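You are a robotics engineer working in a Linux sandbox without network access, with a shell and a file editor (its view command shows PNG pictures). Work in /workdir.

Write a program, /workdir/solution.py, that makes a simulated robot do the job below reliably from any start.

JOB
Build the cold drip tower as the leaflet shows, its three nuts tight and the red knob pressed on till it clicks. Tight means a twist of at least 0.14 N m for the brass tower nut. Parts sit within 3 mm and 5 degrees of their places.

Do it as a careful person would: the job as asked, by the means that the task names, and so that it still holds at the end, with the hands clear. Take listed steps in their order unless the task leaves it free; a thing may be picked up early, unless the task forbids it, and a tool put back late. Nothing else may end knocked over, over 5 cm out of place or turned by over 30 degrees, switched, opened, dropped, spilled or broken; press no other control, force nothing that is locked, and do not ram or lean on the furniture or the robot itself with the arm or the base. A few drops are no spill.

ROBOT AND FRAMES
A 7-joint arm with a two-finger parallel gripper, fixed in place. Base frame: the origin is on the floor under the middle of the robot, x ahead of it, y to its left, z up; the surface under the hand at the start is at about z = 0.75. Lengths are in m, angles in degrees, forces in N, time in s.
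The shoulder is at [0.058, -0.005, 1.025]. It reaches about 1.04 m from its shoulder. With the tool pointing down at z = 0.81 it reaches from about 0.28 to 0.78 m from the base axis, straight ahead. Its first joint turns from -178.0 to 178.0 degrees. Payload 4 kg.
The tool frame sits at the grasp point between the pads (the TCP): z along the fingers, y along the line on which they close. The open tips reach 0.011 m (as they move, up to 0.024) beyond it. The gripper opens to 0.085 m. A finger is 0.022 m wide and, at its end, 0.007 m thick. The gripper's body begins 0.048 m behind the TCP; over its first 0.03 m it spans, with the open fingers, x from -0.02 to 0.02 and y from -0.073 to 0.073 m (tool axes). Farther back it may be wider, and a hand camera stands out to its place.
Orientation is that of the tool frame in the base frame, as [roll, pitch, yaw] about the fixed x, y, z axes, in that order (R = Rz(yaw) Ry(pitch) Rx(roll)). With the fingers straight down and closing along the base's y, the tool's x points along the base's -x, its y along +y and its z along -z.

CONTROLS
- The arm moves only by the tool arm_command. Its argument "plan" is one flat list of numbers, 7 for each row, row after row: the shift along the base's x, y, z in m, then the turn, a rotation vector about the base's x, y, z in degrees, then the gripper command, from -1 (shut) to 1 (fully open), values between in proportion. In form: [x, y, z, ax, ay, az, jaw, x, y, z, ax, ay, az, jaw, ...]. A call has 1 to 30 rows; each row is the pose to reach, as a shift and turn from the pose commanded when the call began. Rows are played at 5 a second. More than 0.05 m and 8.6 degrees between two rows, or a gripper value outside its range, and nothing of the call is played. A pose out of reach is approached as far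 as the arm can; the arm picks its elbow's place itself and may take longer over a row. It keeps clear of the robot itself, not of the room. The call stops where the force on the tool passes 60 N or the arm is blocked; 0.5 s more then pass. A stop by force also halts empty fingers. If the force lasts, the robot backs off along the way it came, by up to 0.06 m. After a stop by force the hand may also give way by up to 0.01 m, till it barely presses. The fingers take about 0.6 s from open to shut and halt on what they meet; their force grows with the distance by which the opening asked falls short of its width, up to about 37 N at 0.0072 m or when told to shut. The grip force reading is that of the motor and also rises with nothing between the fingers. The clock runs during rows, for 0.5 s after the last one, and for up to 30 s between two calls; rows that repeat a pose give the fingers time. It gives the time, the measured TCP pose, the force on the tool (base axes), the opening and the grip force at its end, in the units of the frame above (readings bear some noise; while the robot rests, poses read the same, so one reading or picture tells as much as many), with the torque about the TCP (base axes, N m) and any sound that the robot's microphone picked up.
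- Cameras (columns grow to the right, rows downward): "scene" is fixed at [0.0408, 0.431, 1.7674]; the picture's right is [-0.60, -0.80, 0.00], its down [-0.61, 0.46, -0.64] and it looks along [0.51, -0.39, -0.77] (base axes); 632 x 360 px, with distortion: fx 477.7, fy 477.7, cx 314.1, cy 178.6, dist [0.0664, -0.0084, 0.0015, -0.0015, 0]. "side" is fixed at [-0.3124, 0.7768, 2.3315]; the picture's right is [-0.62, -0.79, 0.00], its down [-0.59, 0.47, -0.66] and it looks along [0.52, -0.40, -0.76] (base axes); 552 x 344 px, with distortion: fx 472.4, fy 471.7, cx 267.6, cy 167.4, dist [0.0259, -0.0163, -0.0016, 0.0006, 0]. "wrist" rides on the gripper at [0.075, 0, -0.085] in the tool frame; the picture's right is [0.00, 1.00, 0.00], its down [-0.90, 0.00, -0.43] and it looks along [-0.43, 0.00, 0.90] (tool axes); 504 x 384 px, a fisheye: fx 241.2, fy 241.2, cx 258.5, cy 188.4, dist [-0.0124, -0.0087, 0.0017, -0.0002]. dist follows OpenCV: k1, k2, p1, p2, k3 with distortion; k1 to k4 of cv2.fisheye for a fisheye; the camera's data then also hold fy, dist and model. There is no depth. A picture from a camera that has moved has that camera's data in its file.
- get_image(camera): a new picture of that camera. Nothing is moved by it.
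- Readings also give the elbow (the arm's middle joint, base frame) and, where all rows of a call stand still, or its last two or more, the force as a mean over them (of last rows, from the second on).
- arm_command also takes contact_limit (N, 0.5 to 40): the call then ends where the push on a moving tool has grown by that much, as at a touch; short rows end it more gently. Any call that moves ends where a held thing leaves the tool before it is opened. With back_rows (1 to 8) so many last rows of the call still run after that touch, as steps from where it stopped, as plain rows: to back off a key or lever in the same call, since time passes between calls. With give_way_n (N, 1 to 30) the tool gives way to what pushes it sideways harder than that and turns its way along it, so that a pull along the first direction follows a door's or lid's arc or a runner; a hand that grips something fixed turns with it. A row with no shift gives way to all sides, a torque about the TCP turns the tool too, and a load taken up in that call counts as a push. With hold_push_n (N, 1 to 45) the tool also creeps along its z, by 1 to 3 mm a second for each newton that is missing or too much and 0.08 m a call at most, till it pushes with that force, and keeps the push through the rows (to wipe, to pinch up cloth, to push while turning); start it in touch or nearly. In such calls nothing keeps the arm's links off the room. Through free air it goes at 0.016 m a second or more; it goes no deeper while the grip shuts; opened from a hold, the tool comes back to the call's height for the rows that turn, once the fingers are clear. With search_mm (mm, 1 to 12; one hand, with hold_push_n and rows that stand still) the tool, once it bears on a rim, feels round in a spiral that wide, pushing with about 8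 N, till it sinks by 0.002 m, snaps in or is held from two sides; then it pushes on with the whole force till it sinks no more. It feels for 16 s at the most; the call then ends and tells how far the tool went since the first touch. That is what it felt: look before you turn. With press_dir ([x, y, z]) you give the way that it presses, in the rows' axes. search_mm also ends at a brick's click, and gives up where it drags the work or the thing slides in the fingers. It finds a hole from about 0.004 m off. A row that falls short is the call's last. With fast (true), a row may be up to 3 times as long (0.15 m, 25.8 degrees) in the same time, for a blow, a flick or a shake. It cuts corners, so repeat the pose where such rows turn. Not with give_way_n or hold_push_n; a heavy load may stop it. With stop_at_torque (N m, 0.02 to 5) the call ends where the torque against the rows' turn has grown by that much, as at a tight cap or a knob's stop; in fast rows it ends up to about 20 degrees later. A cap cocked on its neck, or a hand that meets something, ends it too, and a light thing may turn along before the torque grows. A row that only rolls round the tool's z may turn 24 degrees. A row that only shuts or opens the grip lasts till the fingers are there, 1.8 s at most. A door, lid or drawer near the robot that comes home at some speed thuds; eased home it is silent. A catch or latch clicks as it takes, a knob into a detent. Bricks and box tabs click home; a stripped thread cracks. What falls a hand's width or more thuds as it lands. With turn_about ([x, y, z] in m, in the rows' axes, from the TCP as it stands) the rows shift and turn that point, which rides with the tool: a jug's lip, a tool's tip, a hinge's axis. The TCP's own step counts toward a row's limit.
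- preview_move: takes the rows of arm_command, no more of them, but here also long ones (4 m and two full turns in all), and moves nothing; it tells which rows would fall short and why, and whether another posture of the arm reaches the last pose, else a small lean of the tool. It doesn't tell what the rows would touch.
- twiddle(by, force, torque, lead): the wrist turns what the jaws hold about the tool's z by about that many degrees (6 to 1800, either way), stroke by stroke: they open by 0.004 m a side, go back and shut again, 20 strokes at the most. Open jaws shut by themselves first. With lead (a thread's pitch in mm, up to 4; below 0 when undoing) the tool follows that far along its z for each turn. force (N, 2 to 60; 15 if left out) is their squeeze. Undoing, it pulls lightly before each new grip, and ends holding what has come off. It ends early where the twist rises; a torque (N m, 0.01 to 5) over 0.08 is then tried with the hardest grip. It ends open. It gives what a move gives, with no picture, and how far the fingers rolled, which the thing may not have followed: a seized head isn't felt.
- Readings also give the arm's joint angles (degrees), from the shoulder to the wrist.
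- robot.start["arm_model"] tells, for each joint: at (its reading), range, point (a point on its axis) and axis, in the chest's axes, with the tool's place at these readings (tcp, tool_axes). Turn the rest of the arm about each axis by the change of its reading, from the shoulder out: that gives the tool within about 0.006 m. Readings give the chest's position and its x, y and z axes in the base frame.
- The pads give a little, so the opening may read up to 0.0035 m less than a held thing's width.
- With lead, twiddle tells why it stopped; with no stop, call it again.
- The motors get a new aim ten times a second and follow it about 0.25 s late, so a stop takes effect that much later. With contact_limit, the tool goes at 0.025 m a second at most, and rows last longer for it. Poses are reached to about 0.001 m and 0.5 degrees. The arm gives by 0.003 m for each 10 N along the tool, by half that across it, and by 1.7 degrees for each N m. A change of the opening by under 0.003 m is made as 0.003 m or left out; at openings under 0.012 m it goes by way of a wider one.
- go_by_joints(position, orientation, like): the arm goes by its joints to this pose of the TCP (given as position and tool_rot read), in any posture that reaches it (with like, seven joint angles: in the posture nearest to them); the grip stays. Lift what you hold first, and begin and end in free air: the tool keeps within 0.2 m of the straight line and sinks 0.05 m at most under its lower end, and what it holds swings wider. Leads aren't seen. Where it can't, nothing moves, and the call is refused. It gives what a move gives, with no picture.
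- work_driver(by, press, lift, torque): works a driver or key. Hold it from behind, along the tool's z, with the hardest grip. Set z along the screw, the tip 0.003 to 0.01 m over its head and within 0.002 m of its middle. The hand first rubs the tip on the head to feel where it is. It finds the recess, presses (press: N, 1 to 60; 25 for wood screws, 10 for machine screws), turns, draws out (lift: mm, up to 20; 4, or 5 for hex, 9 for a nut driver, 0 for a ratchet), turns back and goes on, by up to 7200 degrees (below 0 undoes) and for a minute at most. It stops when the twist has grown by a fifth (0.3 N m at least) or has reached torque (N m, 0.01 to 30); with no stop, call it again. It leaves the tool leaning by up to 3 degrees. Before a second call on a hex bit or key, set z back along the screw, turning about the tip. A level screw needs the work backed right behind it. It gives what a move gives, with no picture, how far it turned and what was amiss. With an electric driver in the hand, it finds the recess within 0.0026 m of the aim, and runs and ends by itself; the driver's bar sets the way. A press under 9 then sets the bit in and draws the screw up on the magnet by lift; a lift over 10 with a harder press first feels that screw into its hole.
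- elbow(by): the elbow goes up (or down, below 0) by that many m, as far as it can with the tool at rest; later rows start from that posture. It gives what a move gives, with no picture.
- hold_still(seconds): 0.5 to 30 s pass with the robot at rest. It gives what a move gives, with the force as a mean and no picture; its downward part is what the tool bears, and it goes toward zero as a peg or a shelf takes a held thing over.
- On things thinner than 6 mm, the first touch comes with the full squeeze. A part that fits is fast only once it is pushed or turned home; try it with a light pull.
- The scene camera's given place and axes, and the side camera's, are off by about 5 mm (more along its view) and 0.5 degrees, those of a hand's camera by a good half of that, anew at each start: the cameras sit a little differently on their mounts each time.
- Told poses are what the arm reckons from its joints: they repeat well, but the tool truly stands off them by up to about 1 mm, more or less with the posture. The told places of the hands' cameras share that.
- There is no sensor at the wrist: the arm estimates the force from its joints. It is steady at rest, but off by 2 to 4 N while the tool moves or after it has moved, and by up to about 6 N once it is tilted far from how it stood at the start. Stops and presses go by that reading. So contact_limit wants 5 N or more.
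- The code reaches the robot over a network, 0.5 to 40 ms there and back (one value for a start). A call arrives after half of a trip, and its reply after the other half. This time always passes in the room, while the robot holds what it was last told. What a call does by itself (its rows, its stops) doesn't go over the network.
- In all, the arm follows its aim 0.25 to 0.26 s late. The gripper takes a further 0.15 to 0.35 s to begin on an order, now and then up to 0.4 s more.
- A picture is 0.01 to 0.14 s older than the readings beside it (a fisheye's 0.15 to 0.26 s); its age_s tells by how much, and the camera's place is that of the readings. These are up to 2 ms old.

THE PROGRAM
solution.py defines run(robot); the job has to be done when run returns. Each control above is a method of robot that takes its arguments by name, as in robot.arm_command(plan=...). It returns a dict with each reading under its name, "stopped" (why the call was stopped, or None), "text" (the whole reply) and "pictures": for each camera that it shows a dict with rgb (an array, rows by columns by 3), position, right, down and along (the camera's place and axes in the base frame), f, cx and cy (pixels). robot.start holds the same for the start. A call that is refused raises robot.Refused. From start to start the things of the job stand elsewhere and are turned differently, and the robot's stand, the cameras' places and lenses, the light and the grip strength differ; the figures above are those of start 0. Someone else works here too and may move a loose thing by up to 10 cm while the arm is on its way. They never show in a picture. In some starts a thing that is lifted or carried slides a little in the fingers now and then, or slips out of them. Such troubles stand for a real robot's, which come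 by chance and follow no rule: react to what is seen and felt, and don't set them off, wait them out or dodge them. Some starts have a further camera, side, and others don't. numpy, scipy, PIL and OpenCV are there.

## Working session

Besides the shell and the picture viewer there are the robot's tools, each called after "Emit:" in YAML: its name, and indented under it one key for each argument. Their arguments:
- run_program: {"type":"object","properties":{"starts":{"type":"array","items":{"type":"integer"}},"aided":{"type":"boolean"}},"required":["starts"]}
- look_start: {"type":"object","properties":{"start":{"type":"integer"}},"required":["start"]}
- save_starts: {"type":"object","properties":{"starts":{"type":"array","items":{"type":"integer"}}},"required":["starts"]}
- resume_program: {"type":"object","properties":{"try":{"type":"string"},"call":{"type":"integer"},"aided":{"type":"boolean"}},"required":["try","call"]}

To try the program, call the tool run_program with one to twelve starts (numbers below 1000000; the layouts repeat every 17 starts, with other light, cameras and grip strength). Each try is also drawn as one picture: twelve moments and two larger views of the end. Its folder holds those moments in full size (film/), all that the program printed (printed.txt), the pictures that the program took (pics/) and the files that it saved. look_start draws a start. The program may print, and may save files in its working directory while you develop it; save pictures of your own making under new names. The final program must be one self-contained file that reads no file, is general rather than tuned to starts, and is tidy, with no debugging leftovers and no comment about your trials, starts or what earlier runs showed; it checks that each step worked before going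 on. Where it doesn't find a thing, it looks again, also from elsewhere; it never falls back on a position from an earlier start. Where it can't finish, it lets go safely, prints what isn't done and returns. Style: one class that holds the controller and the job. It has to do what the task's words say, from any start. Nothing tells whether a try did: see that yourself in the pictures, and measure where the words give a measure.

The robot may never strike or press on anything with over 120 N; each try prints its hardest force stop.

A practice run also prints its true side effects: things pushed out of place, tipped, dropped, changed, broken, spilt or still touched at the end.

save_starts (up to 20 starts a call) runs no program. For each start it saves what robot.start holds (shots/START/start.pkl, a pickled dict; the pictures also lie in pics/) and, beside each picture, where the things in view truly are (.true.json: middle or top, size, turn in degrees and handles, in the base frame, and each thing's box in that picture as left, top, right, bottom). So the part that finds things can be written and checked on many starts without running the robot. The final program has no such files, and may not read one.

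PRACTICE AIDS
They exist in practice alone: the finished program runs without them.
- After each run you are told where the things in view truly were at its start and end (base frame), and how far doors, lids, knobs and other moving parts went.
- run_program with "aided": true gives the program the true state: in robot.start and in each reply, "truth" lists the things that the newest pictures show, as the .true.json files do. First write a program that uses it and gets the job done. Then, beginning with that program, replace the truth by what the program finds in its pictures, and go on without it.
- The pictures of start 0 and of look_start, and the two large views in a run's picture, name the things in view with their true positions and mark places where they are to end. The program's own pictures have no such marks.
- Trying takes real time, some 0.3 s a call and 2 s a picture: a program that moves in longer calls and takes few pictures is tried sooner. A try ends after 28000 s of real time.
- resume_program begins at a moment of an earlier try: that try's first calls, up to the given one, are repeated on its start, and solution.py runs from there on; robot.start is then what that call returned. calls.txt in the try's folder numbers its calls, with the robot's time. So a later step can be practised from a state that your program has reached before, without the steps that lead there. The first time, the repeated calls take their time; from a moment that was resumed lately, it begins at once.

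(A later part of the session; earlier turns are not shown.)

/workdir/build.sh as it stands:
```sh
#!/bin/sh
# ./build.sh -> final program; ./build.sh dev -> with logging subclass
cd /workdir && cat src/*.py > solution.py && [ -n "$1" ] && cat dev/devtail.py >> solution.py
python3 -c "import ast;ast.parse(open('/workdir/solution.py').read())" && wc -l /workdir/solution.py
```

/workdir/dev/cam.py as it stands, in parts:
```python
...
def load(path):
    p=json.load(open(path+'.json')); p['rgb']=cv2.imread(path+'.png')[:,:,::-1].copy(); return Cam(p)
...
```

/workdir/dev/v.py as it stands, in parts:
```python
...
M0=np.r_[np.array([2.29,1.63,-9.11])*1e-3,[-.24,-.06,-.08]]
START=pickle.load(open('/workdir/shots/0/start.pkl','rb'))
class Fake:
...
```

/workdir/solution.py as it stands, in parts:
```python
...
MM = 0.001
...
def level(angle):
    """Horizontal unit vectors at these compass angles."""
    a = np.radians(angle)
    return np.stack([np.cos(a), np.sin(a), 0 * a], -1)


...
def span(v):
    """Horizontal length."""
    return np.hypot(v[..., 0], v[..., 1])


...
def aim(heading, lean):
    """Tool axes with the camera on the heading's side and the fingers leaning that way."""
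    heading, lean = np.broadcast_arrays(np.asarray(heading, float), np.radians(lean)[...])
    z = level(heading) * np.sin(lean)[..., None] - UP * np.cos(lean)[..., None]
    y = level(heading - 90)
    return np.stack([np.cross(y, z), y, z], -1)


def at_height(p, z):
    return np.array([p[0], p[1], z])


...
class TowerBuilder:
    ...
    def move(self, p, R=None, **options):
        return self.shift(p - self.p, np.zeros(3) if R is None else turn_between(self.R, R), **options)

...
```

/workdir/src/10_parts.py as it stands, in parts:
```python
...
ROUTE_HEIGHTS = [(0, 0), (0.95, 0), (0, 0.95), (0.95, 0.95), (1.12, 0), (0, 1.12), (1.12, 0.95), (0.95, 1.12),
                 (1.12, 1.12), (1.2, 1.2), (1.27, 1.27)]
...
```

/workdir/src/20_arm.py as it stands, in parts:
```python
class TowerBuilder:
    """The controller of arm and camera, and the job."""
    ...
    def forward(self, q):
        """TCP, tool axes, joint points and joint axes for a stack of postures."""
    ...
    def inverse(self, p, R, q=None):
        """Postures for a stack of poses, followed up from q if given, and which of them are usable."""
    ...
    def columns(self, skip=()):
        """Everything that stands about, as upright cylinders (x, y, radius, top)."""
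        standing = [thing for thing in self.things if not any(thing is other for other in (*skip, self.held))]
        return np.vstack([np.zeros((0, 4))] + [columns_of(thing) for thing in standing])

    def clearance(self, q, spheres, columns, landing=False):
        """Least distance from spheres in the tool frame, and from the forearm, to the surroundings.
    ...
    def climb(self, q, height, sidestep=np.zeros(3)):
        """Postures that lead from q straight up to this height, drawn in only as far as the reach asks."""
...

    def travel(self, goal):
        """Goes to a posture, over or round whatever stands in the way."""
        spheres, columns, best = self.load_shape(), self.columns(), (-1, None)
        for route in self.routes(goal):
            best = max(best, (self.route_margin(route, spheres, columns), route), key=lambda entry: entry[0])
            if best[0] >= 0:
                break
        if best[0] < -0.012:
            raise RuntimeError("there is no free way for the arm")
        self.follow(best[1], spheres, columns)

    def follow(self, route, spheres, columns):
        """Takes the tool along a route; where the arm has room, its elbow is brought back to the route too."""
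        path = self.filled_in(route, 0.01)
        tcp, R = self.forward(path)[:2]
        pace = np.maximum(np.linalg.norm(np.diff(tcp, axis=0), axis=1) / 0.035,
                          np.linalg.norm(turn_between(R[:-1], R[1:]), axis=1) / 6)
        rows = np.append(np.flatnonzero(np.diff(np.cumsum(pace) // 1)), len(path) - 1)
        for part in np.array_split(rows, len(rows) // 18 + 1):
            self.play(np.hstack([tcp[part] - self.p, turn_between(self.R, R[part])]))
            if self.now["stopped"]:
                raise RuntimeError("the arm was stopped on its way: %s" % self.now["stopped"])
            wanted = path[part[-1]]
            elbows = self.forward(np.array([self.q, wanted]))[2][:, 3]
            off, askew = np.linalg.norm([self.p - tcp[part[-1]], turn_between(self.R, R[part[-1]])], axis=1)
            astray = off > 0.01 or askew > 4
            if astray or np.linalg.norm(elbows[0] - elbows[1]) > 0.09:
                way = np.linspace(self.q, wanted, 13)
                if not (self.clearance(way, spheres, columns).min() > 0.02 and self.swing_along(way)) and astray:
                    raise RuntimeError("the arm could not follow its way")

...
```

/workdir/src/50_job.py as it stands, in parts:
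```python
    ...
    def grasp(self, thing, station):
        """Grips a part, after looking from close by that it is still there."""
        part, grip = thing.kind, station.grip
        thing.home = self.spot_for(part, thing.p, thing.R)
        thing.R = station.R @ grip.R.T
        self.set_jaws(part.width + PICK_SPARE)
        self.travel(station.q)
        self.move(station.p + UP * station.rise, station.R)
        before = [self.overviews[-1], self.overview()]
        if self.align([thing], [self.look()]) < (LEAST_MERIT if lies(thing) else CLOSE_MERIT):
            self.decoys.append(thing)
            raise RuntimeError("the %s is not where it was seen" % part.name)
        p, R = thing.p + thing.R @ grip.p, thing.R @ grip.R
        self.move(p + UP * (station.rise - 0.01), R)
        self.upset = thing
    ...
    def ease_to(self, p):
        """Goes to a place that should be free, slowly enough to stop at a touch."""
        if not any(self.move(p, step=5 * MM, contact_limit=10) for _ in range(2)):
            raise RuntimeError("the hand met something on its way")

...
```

View /workdir/tmp/lean.png

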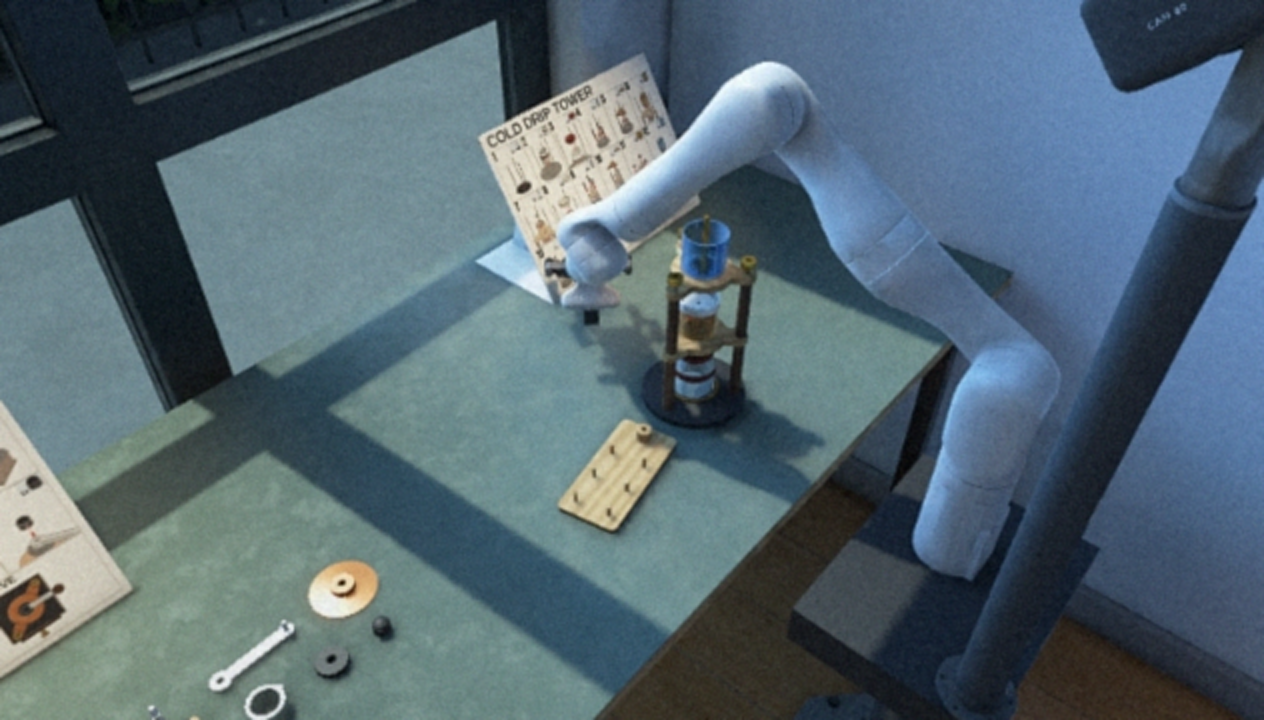

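```bash
cd /workdir && grep -n "room\b" src/*.py | cut -c1-170; grep -n "ARM_ROOM\|ROUTE_HEIGHTS\|LEAST_GAP =" src/10_parts.py; sed -n 1,123p src/35_survey.py; for c in scene side; do f=$(ls runs/051_start64/pics/*_$c.json | head -1); python3 -c "
import json;j=json.load(open('$f'));print('$c',j['position'],j['along'])"; done
```

```text
src/00_head.py:72:        room = max(high - low - 2 * radius, 0)
src/00_head.py:73:        axes.append((low + high - room) / 2 + np.linspace(0, room, int(np.ceil(room / radius / 1.3)) + 1))
src/10_parts.py:186:            room = end.p[2] + height * end.R[2, 2] - floor_of(end) + slack - 2.5 * MM
src/10_parts.py:187:            depth = min(depth, (room - 0.011 * abs(np.sin(lean))) / max(np.cos(lean), 0.1))
src/20_arm.py:14:        self.room = np.float32(ARM_ROOM - span(MAP))
src/20_arm.py:154:        gap = np.minimum(gap, (lookup(self.room, cell_of(centres)) - radii).min(1))
src/20_arm.py:222:        """Takes the tool along a route; where the arm has room, its elbow is brought back to the route too."""
src/30_eye.py:156:        """Finds the bare table by its colour, and from it the top's extent and the room that the arm has."""
src/30_eye.py:173:        room = cv2.fillPoly(0 * top, [cell_of(self.shoulder + ways * ends[:, None]).round().astype(np.int32)], 1)
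src/30_eye.py:174:        self.room = cv2.distanceTransform(room, cv2.DIST_L2, 5) * CELL
src/40_plan.py:54:        """The thing and the hand's station over it that leave most room both there and at the goal, or None."""
src/40_plan.py:82:        """Places for a part where the table is bare and the hand has room all round, the best first.
134:ARM_ROOM = 0.56
139:ROUTE_HEIGHTS = [(0, 0), (0.95, 0), (0, 0.95), (0.95, 0.95), (1.12, 0), (0, 1.12), (1.12, 0.95), (0.95, 1.12),

    # ------------------------------------------------------------------ finding the parts

    def loose(self, part):
        return [thing for thing in self.things if thing.kind is part and not thing.placed]

    def tower(self):
        return [thing for thing in self.things if thing.placed]

    def forget(self, lost):
        self.things = [thing for thing in self.things if thing is not lost]

    def tour(self, poses):
        """Views from those of these poses (place, heading, lean) that the arm can take, higher up if need be."""
        views = []
        for p, heading, lean in poses:
            q, usable = self.inverse(p + np.outer([0, 0.05, 0.1, 0.15], UP), aim(np.full(4, heading), lean))
            usable &= self.clearance(q, self.load_shape(), self.columns()) > 0.03
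            if usable.any():
                self.travel(q[usable.argmax()])
                views.append(self.look())
                self.overviews.append(self.overview())
        return views

    def arc(self, distance, headings, lean):
        """Views of the table from places at this distance from the robot."""
        places = at_height(self.shoulder, 1.08) + distance * level(headings)
        return self.tour([(p, heading, lean) for p, heading in zip(places, headings)])

    def missing(self, part):
        return part.count - sum(thing.kind is part for thing in self.things)

    def find_tower(self, views):
        """Finds the base, near its last place or anywhere else; whatever has been built on it goes with it."""
        others, tower, self.things = self.things, self.tower(), []
        self.find([BASE], views, 1)
        found, self.things = self.things, others
        if not tower:
            if not found:
                raise RuntimeError("the base is not to be seen")
            self.things = tower = found
            self.base, self.base.placed = found[0], True
        best = -1, None, None
        for guess in [Record(**vars(self.base)), *found]:
            self.put_tower(guess.p, guess.R)
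            near = self.nearest(views, guess.p, 3)
            best = max(best, (self.align(tower, near, 10 * MM), self.base.p, self.base.R), key=lambda entry: entry[0])
        self.put_tower(*best[1:])
        if best[0] < LEAST_MERIT / 2:
            raise RuntimeError("the tower is not to be seen")

    def put_tower(self, p, R):
        displace(self.tower(), np.r_[p - self.base.p, 0, 0, wrap(bearing(R[:, 0]) - bearing(self.base.R[:, 0]), 120)])

    def views_of_tower(self):
        heading = bearing(self.base.p - self.shoulder)
        over = at_height(self.base.p - 0.12 * level(heading), self.tower_top() + 0.07)
        return self.tour([(over + side * level(heading + 90), heading, 10) for side in (-0.1, 0, 0.1)])

    def views_round(self, spot, height):
        """Close, slanting views of a spot from three sides; one that is far off is seen from the near side only."""
        ahead, over = bearing(spot - self.shoulder), at_height(spot, TABLE + height + 0.07)
        views = self.tour([(over + 0.03 * level(ahead + side), ahead + side, 0) for side in (-110, 0, 110)])
        aslant = [(over - 0.15 * level(ahead + side), ahead + side, 35) for side in (-45, 45, 0)]
        return views + self.tour(aslant[:(0, 2, 2, 3)[3 - len(views)]])

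    def find_rack(self, views):
        """Finds the rack by its six pillars, and by the needle at one of its ends."""
        spots = np.array([thing.p for thing in self.loose(PILLAR)])
        if len(spots) < PILLAR.count or span(spots - spots.mean(0)).max() > 0.065:
            raise RuntimeError("the rack is not to be seen")
        middle = spots.mean(0)
        ends = middle + np.outer([NEEDLE_SPOT, -NEEDLE_SPOT], np.linalg.svd(spots - middle)[2][0])
        needle = max((self.fitted(NEEDLE, end, views) for end in ends), key=lambda thing: thing.merit)
        self.rack = thing_at(RACK, at_height(middle, TABLE), turn(UP * bearing(needle.p - middle)))

    def follow_rack(self, views):
        """Finds the rack again near its last place, since a part that falls on it may shift it."""
        near, headings = self.nearest(views, self.rack.p, 4), bearing(self.rack.R[:, 0]) + np.arange(-30, 31, 1.5)
        found = self.sweep(RACK, self.rack.p, near, TABLE, 0, headings)
        if self.agreement([found], near)[0] > CLOSE_MERIT:
            self.rack.p, self.rack.R = found.p, found.R

    def holder(self):
        return self.rack.p + NEEDLE_SPOT * self.rack.R[:, 0]

    def survey(self):
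        """Looks over the whole table, from other places each time, and finds all that is not in the tower yet."""
        offset, lean = (0, 12, -10, 6, -14)[self.surveys % 5], (25, 15, 30)[self.surveys % 3]
        self.surveys, self.overviews = self.surveys + 1, []
        self.set_jaws(FULL_WIDTH)
        views, fresh = self.arc(0.37, np.arange(-105, 76, 30) + offset, lean), not self.first
        self.find_tower(views)
        self.fit([self.tower()], views, ON_TABLE, (6, 4, 3, 2, 1.5), calibrate=fresh)
        self.map_table(views)
        views += self.arc(0.51, bearing(self.base.p - self.shoulder) + np.arange(60, -61, -20) + offset, lean)
        self.things = [thing for thing in self.things if thing.placed or thing.stray]
        self.fit([self.tower()], views, ON_TABLE, (6, 4, 3, 2, 1.5), calibrate=fresh)
        self.map_table(views)
        if self.rack:
            self.follow_rack(views)
        self.find([PILLAR], views, span(MAP - self.rack.p) < 0.08 if self.rack else self.top)
        if not self.rack:
            self.find_rack(views)
            views += self.views_round(self.rack.p, 0.09)
        if self.missing(NEEDLE):
            needle = self.fitted(NEEDLE, self.holder(), views)
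            if needle.merit > NEEDLE.least_merit:
                self.things.append(needle)
        self.things.append(self.rack)
        for parts in LOOKALIKES:
            self.find(parts, views, self.top)
        apart = [[thing] for thing in self.things if not thing.placed and thing is not self.rack]
        self.fit([self.tower(), *apart], views, ON_TABLE, (3, 2, 1.5, 1.25), calibrate=fresh)
        self.map_table(views)
        overview = np.median(self.overviews, 0)
        if fresh:
            edges = [Record(**{**vars(view), "image": None}) for view in views]
            self.first = Record(views=edges, overview=overview, bare=self.bare & self.top, things=[])
        else:
            self.find_fallen(overview)
        self.first.things += [Record(**vars(thing)) for thing in self.things if not thing.stray]
        self.paint(self.first.bare, self.columns(), 0.012)
scene [-0.1222, 0.8856, 1.7696] [0.4811, -0.5684, -0.6674]
side [0.6411, 0.7951, 1.5565] [-0.2393, -0.6681, -0.7045]
```

```bash
cd /workdir && python3 - <<'E'
import json,numpy as np,cv2,glob
j=json.load(open('runs/051_start64/pics/1077_scene.json'));print({k:v for k,v in j.items()})
P=np.array(j['position']);M=np.array([j['right'],j['down'],j['along']]).T
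def ray(u,v):
    return M@np.array([(u-j['cx'])/j['f'],(v-j['cy'])/j['f'],1])
for z in (0.70,0.75,0.8):
    for uv in ((510,335),(472,280)):
        d=ray(*uv);print(z,uv,(P+d*(z-P[2])/d[2]).round(3))
E
python3 - <<'E'
import cv2,glob,numpy as np
fs=sorted(glob.glob('/workdir/shots/*/pics/*scene.png'))[:12]
ims=[cv2.resize(cv2.imread(f),(480,290)) for f in fs];print(fs)
cv2.imwrite('/workdir/tmp/masts.png',np.vstack([np.hstack(ims[i:i+3]) for i in range(0,12,3)]))
E
sed -n 150,180p src/30_eye.py
```

```text
{'position': [-0.1222, 0.8856, 1.7696], 'right': [-0.7633, -0.6461, 0.0], 'down': [-0.4312, 0.5094, -0.7447], 'along': [0.4811, -0.5684, -0.6674], 'f': 477.7, 'cx': 314.1, 'cy': 178.6, 'fy': 477.7, 'dist': [0.0664, -0.0084, 0.0015, -0.0015, 0], 'model': 'radial', 'age_s': 0.071}
0.7 (510, 335) [-0.091  0.103  0.7  ]
0.7 (472, 280) [0.056 0.012 0.7  ]
0.75 (510, 335) [-0.092  0.14   0.75 ]
0.75 (472, 280) [0.047 0.053 0.75 ]
0.8 (510, 335) [-0.094  0.176  0.8  ]
0.8 (472, 280) [0.039 0.094 0.8  ]
['/workdir/shots/0/pics/000_scene.png', '/workdir/shots/1/pics/000_scene.png', '/workdir/shots/10/pics/000_scene.png', '/workdir/shots/11/pics/000_scene.png', '/workdir/shots/12/pics/000_scene.png', '/workdir/shots/13/pics/000_scene.png', '/workdir/shots/14/pics/000_scene.png', '/workdir/shots/15/pics/000_scene.png', '/workdir/shots/16/pics/000_scene.png', '/workdir/shots/2/pics/000_scene.png', '/workdir/shots/3/pics/000_scene.png', '/workdir/shots/4/pics/000_scene.png']
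    def table_hues(self, views):
        """As from_above for the table's height, with greenness and redness in place of the picture."""
        for window, image, weight in self.from_above(views, TABLE):
            yield window, np.log(cv2.blur(image, (3, 3)) + 12) @ np.float32([[-1, 1], [2, -1], [-1, 0]]), weight

    def map_table(self, views):
        """Finds the bare table by its colour, and from it the top's extent and the room that the arm has."""
        near_base, votes = span(MAP - self.base.p) < 0.25, np.zeros(MAP.shape[:2])
        usual = np.median(np.vstack([hues[near_base[window] & (weight > 0.3)]
                                     for window, hues, weight in self.table_hues(views)]), 0)
        for window, hues, weight in self.table_hues(views):
            green, red = np.moveaxis(hues - usual, 2, 0)
            votes[window] += weight * np.where((green > -0.1) & (red < 0.22), 1, -0.6)
        self.bare = cv2.medianBlur(np.uint8(votes > 0), 5)
        self.paint(self.bare, self.columns(), 0.012)
        outlines, _ = cv2.findContours(cv2.morphologyEx(self.bare, cv2.MORPH_OPEN, np.ones((7, 7))), cv2.RETR_EXTERNAL,
                                       cv2.CHAIN_APPROX_SIMPLE)
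        top = cv2.drawContours(0 * self.bare, [max(outlines, key=cv2.contourArea)], 0, 1, -1)
        self.top = cv2.morphologyEx(top, cv2.MORPH_CLOSE, cv2.getStructuringElement(cv2.MORPH_ELLIPSE, (61, 61)))
        ways, distances = level(np.arange(0, 360, 0.25)), np.arange(0.2, 1.3, CELL)
        on_top = lookup(self.top, cell_of(self.shoulder + ways[:, None] * distances[:, None]), cv2.INTER_NEAREST) > 0
        beyond = np.maximum.accumulate(on_top, 1) & ~on_top & (distances > ARM_ROOM)
        ends = np.where(beyond.any(1), distances[beyond.argmax(1)], ARM_ROOM)
        room = cv2.fillPoly(0 * top, [cell_of(self.shoulder + ways * ends[:, None]).round().astype(np.int32)], 1)
        self.room = cv2.distanceTransform(room, cv2.DIST_L2, 5) * CELL

    @staticmethod
    def paint(cells, columns, margin, value=1):
        """Marks on a map the ground that these columns take up."""
        for x, y, radius, _ in columns:
            centre = cell_of(np.array([x, y])).round().astype(int).tolist()
```

View /workdir/tmp/masts.png

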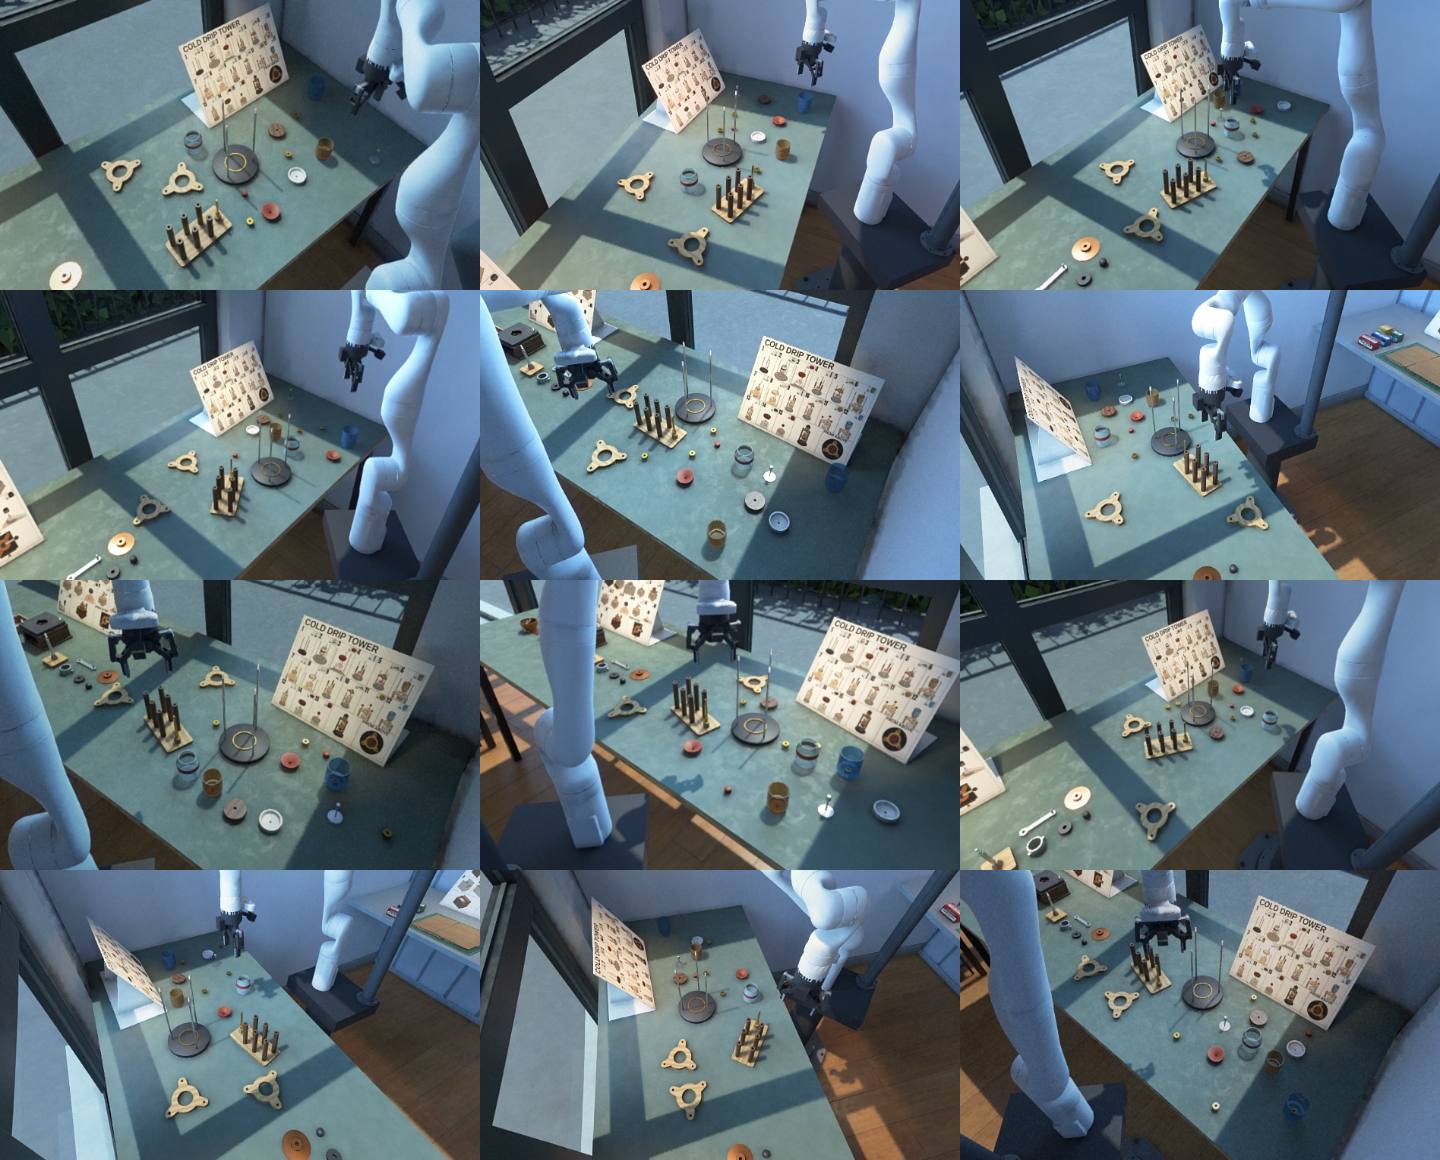

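```bash
cd /workdir && cp -r src old/src_051 && python3 - <<'E'
import re
def sub(f,a,b,n=1):
    s=open(f).read(); assert s.count(a)==n,(f,a,s.count(a)); open(f,'w').write(s.replace(a,b))
A='src/20_arm.py';J='src/50_job.py'
sub('src/10_parts.py','ARM_ROOM = 0.56\n','ARM_ROOM = 0.56\nPOLE_ON_STAND = np.array([-0.09, 0.13, 0.0])\n')
sub(A,'def travel(self, goal):','def travel(self, goal, elbow_play=0.09):')
sub(A,'''        self.follow(best[1], spheres, columns)

    def follow(self, route, spheres, columns):''','''        self.follow(best[1], spheres, columns, elbow_play)

    def approach(self, station):
        """Goes to the top of a station's way down; an elbow that has strayed towards things is set right higher up."""
        for _ in range(2):
            self.travel(station.q)
            low = self.inverse(station.p[None], station.R[None], self.q[None])[0]
            if self.clearance(low, np.zeros((0, 4)), self.columns())[0] > -3 * MM:
                return
            self.travel(self.climb(station.q, max(ROUTE_HEIGHTS)[0])[-1], elbow_play=0.02)
        raise RuntimeError("the forearm has no room")

    def follow(self, route, spheres, columns, elbow_play):''')
sub(A,'if astray or np.linalg.norm(elbows[0] - elbows[1]) > 0.09:','if astray or np.linalg.norm(elbows[0] - elbows[1]) > elbow_play and span(elbows[1] - POLE_ON_STAND) > 0.11:')
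sub(J,'self.travel(station.q)','self.approach(station)',3)
E
sed -n 130,146p src/10_parts.py; grep -n "def travel\|def follow" dev/devtail.py; ./build.sh; awk 'length>120' solution.py; python3 - <<'E'
import sys,pickle,numpy as np
sys.path.insert(0,'/workdir')
import solution as S
class R: 
    start=pickle.load(open('/workdir/shots/0/start.pkl','rb')); Refused=KeyError
b=S.TowerBuilder(R)
q=np.radians([[10,57,-2,80,74,44,62],[-4,72,-35,80,93,67,56]])
print(b.forward(q)[0], b.forward(q)[2][:,3])
print(b.clearance(q,np.zeros((0,4)),np.array([[0.43,-0.09,0.03,1.10],[0.43,-0.03,0.012,1.01]])), b.clearance(q,np.zeros((0,4)),b.columns()))
for h in (-75,-45,-15):
  for lean in (15,25,30):
    p=S.at_height(b.shoulder,1.08)+0.37*S.level(h)
    qq,u=b.inverse(p[None],S.aim(np.array([h]),lean)); print(h,lean,u,np.degrees(qq).round(),S.span(b.forward(qq)[2][:,3]-S.POLE_ON_STAND).round(3))
E
grep -n "base" runs/051_start64/dev.txt | grep -v confirm | grep -v sight | tail -2 | cut -c1-200;  grep -n "TOUCH" runs/051_start64/dev.txt | tail -3 | cut -c1-150
```

```text
FALL_RANGE, LEAST_CHANGE, SWEEP_REACH = 0.5, 0.08, 45
LEANING_DOUBT, UPTURNED_ALLOWANCE = 0.1, 0.1
MOUNT_DOUBT = np.diag([3 * MM, 3 * MM, 7 * MM, 0.4, 0.4, 0.4])
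OPPONENTS = np.array([[1 / 3, 1, 0.5], [1 / 3, -1, 0.5], [1 / 3, 0, -1]])
ARM_ROOM = 0.56
POLE_ON_STAND = np.array([-0.09, 0.13, 0.0])
FARTHEST_ROD, BASE_DISTANCE = 0.645, 0.56
NUT_HOME, NUT_TORQUE, NUT_PITCH, NUT_LEAST_TURN = TABLE + 0.24, 0.2, 1.0, 1400
KNOB_HOME = TABLE + 0.3096
LEAST_AGILITY = 0.035
ROUTE_HEIGHTS = [(0, 0), (0.95, 0), (0, 0.95), (0.95, 0.95), (1.12, 0), (0, 1.12), (1.12, 0.95), (0.95, 1.12),
                 (1.12, 1.12), (1.2, 1.2), (1.27, 1.27)]
LEAST_GAP, MOST_OFF_AXIS = 2 * MM, 2.5 * MM
HOP_WAYS = level(np.r_[0, 120, 240, 60, 180, 300, np.arange(12) * 150.0])
SIGHT_LINE = np.array([(75 * k, 0, -85 * k, 7) for k in np.linspace(0.25, 1, 10)]) * MM
PICK_SPARE, PLACE_SPARE, ROD_SPARE = 16 * MM, 8 * MM, 25 * MM
CELL = 2 * MM
110:    def follow(s, route, spheres, columns):
1841 /workdir/solution.py
[[ 0.76108263 -0.06589606  0.8152133 ]
 [ 0.7008114  -0.03476503  0.70237538]] [[ 0.40837847  0.05604437  1.25414062]
 [ 0.45765079 -0.03427465  1.15827397]]
[-0.12096219 -0.10999207] [-0.12096219 -0.10999207]
-75 15 [ True] [[-75.  -2.   0. 105.  -0.  63.   0.]] [0.181]
-75 25 [ True] [[-75.  -9.   0. 114.  -0.  50.   0.]] [0.145]
-75 30 [ True] [[-75. -12.   0. 118.  -0.  44.   0.]] [0.132]
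-45 15 [ True] [[-45.  -2.   0. 105.  -0.  63.   0.]] [0.181]
-45 25 [ True] [[-45.  -9.   0. 114.  -0.  50.   0.]] [0.134]
-45 30 [ True] [[-45. -12.   0. 118.  -0.  44.   0.]] [0.112]
-15 15 [ True] [[-15.  -2.   0. 105.  -0.  63.   0.]] [0.186]
-15 25 [ True] [[-15.  -9.   0. 114.  -0.  50.   0.]] [0.146]
-15 30 [ True] [[-15. -12.   0. 118.  -0.  44.   0.]] [0.13]
455:1522       > hardest press of base, trunk or arm so far: 66 N tcp [ 563.1 -279.4  832.6] F [ 2.6 -1.9 -2.3] w72.4
456:1523       > hardest press of base, trunk or arm so far: 66 N tcp [ 562.8 -279.7  856.6] F [ 2.8 -2.1 -1. ] w72.4
325:1187       > stopped in row 13: TOUCH foot [487.3  -1.2 973.4] F [0.4 0.5 1.3] w6.8
445:1514       > hardest press of base, trunk or arm so far: 66 N | stopped in row 5: TOUCH foot [ 571.4 -274.3  777.3] F [ 2.9 -2.3 -0.8] w64.1
446:1515       > hardest press of base, trunk or arm so far: 66 N | stopped in row 3: TOUCH foot [ 571.  -274.8  777.2] F [ 3.5 -1.6 -0.4] w64.1
```

```bash
cd /workdir && python3 - <<'E'
def sub(f,a,b,n=1):
    s=open(f).read(); assert s.count(a)==n,(f,a,s.count(a)); open(f,'w').write(s.replace(a,b))
sub('src/50_job.py','''        if not any(self.move(p, step=5 * MM, contact_limit=10) for _ in range(2)):
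            raise RuntimeError("the hand met something on its way")''','''        if not any(self.move(p, step=5 * MM, contact_limit=10) for _ in range(2)) or "leant on" in self.now["text"]:
            raise RuntimeError("the hand or the arm met something on its way")''')
E
sed -n 108,114p dev/devtail.py; sed -i '110,114s/route, spheres, columns)/route, spheres, columns, elbow_play)/' dev/devtail.py; sed -n 108,114p dev/devtail.py; grep -l "leant on" runs/*/dev.txt | tr '\n' ' '; ./build.sh; awk 'length>120' solution.py; python3 -m pyflakes solution.py 2>&1 | head; cp -r src old/src_052
```

```text
    def restage(s, thing, keep_clear=()):
        s.say('   NOTE restage', thing.kind.name, 'tilt %.0f' % tilt_of(thing)); ok = super().restage(thing, keep_clear); s.say('   NOTE restaged', ok, 'tilt %.0f' % tilt_of(thing), thing.p * 1e3); return ok
    def follow(s, route, spheres, columns):
        if s.held and s.held.kind.name in s.drops:
            s.drops.remove(s.held.kind.name); path = s.filled_in(route, 0.01); k = max(int(len(path) * s.rng.uniform(0.05, 0.6)), 12)
            super().follow(list(path[:k]), spheres, columns); s.say('DROP', s.held.kind.name, s.held.p * 1e3)
            s.set_jaws(s.width + 0.012); s.rest(); s.set_jaws(0); raise RuntimeError('dropped on purpose')
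    def restage(s, thing, keep_clear=()):
        s.say('   NOTE restage', thing.kind.name, 'tilt %.0f' % tilt_of(thing)); ok = super().restage(thing, keep_clear); s.say('   NOTE restaged', ok, 'tilt %.0f' % tilt_of(thing), thing.p * 1e3); return ok
    def follow(s, route, spheres, columns, elbow_play):
        if s.held and s.held.kind.name in s.drops:
            s.drops.remove(s.held.kind.name); path = s.filled_in(route, 0.01); k = max(int(len(path) * s.rng.uniform(0.05, 0.6)), 12)
            super().follow(list(path[:k]), spheres, columns); s.say('DROP', s.held.kind.name, s.held.p * 1e3)
            s.set_jaws(s.width + 0.012); s.rest(); s.set_jaws(0); raise RuntimeError('dropped on purpose')
runs/029_start47/dev.txt runs/033_start5/dev.txt runs/051_start64/dev.txt 1841 /workdir/solution.py
python3.13: No module named pyflakes
```

```bash
cd /workdir && sed -i '113s/spheres, columns)/spheres, columns, elbow_play)/' dev/devtail.py; tail -5 solution.py; grep -c "^class " solution.py
```

```text
        print("Not done: " + "; ".join(self.faults) if self.faults else "The tower is built.")


def run(robot):
    TowerBuilder(robot).work()
1
```

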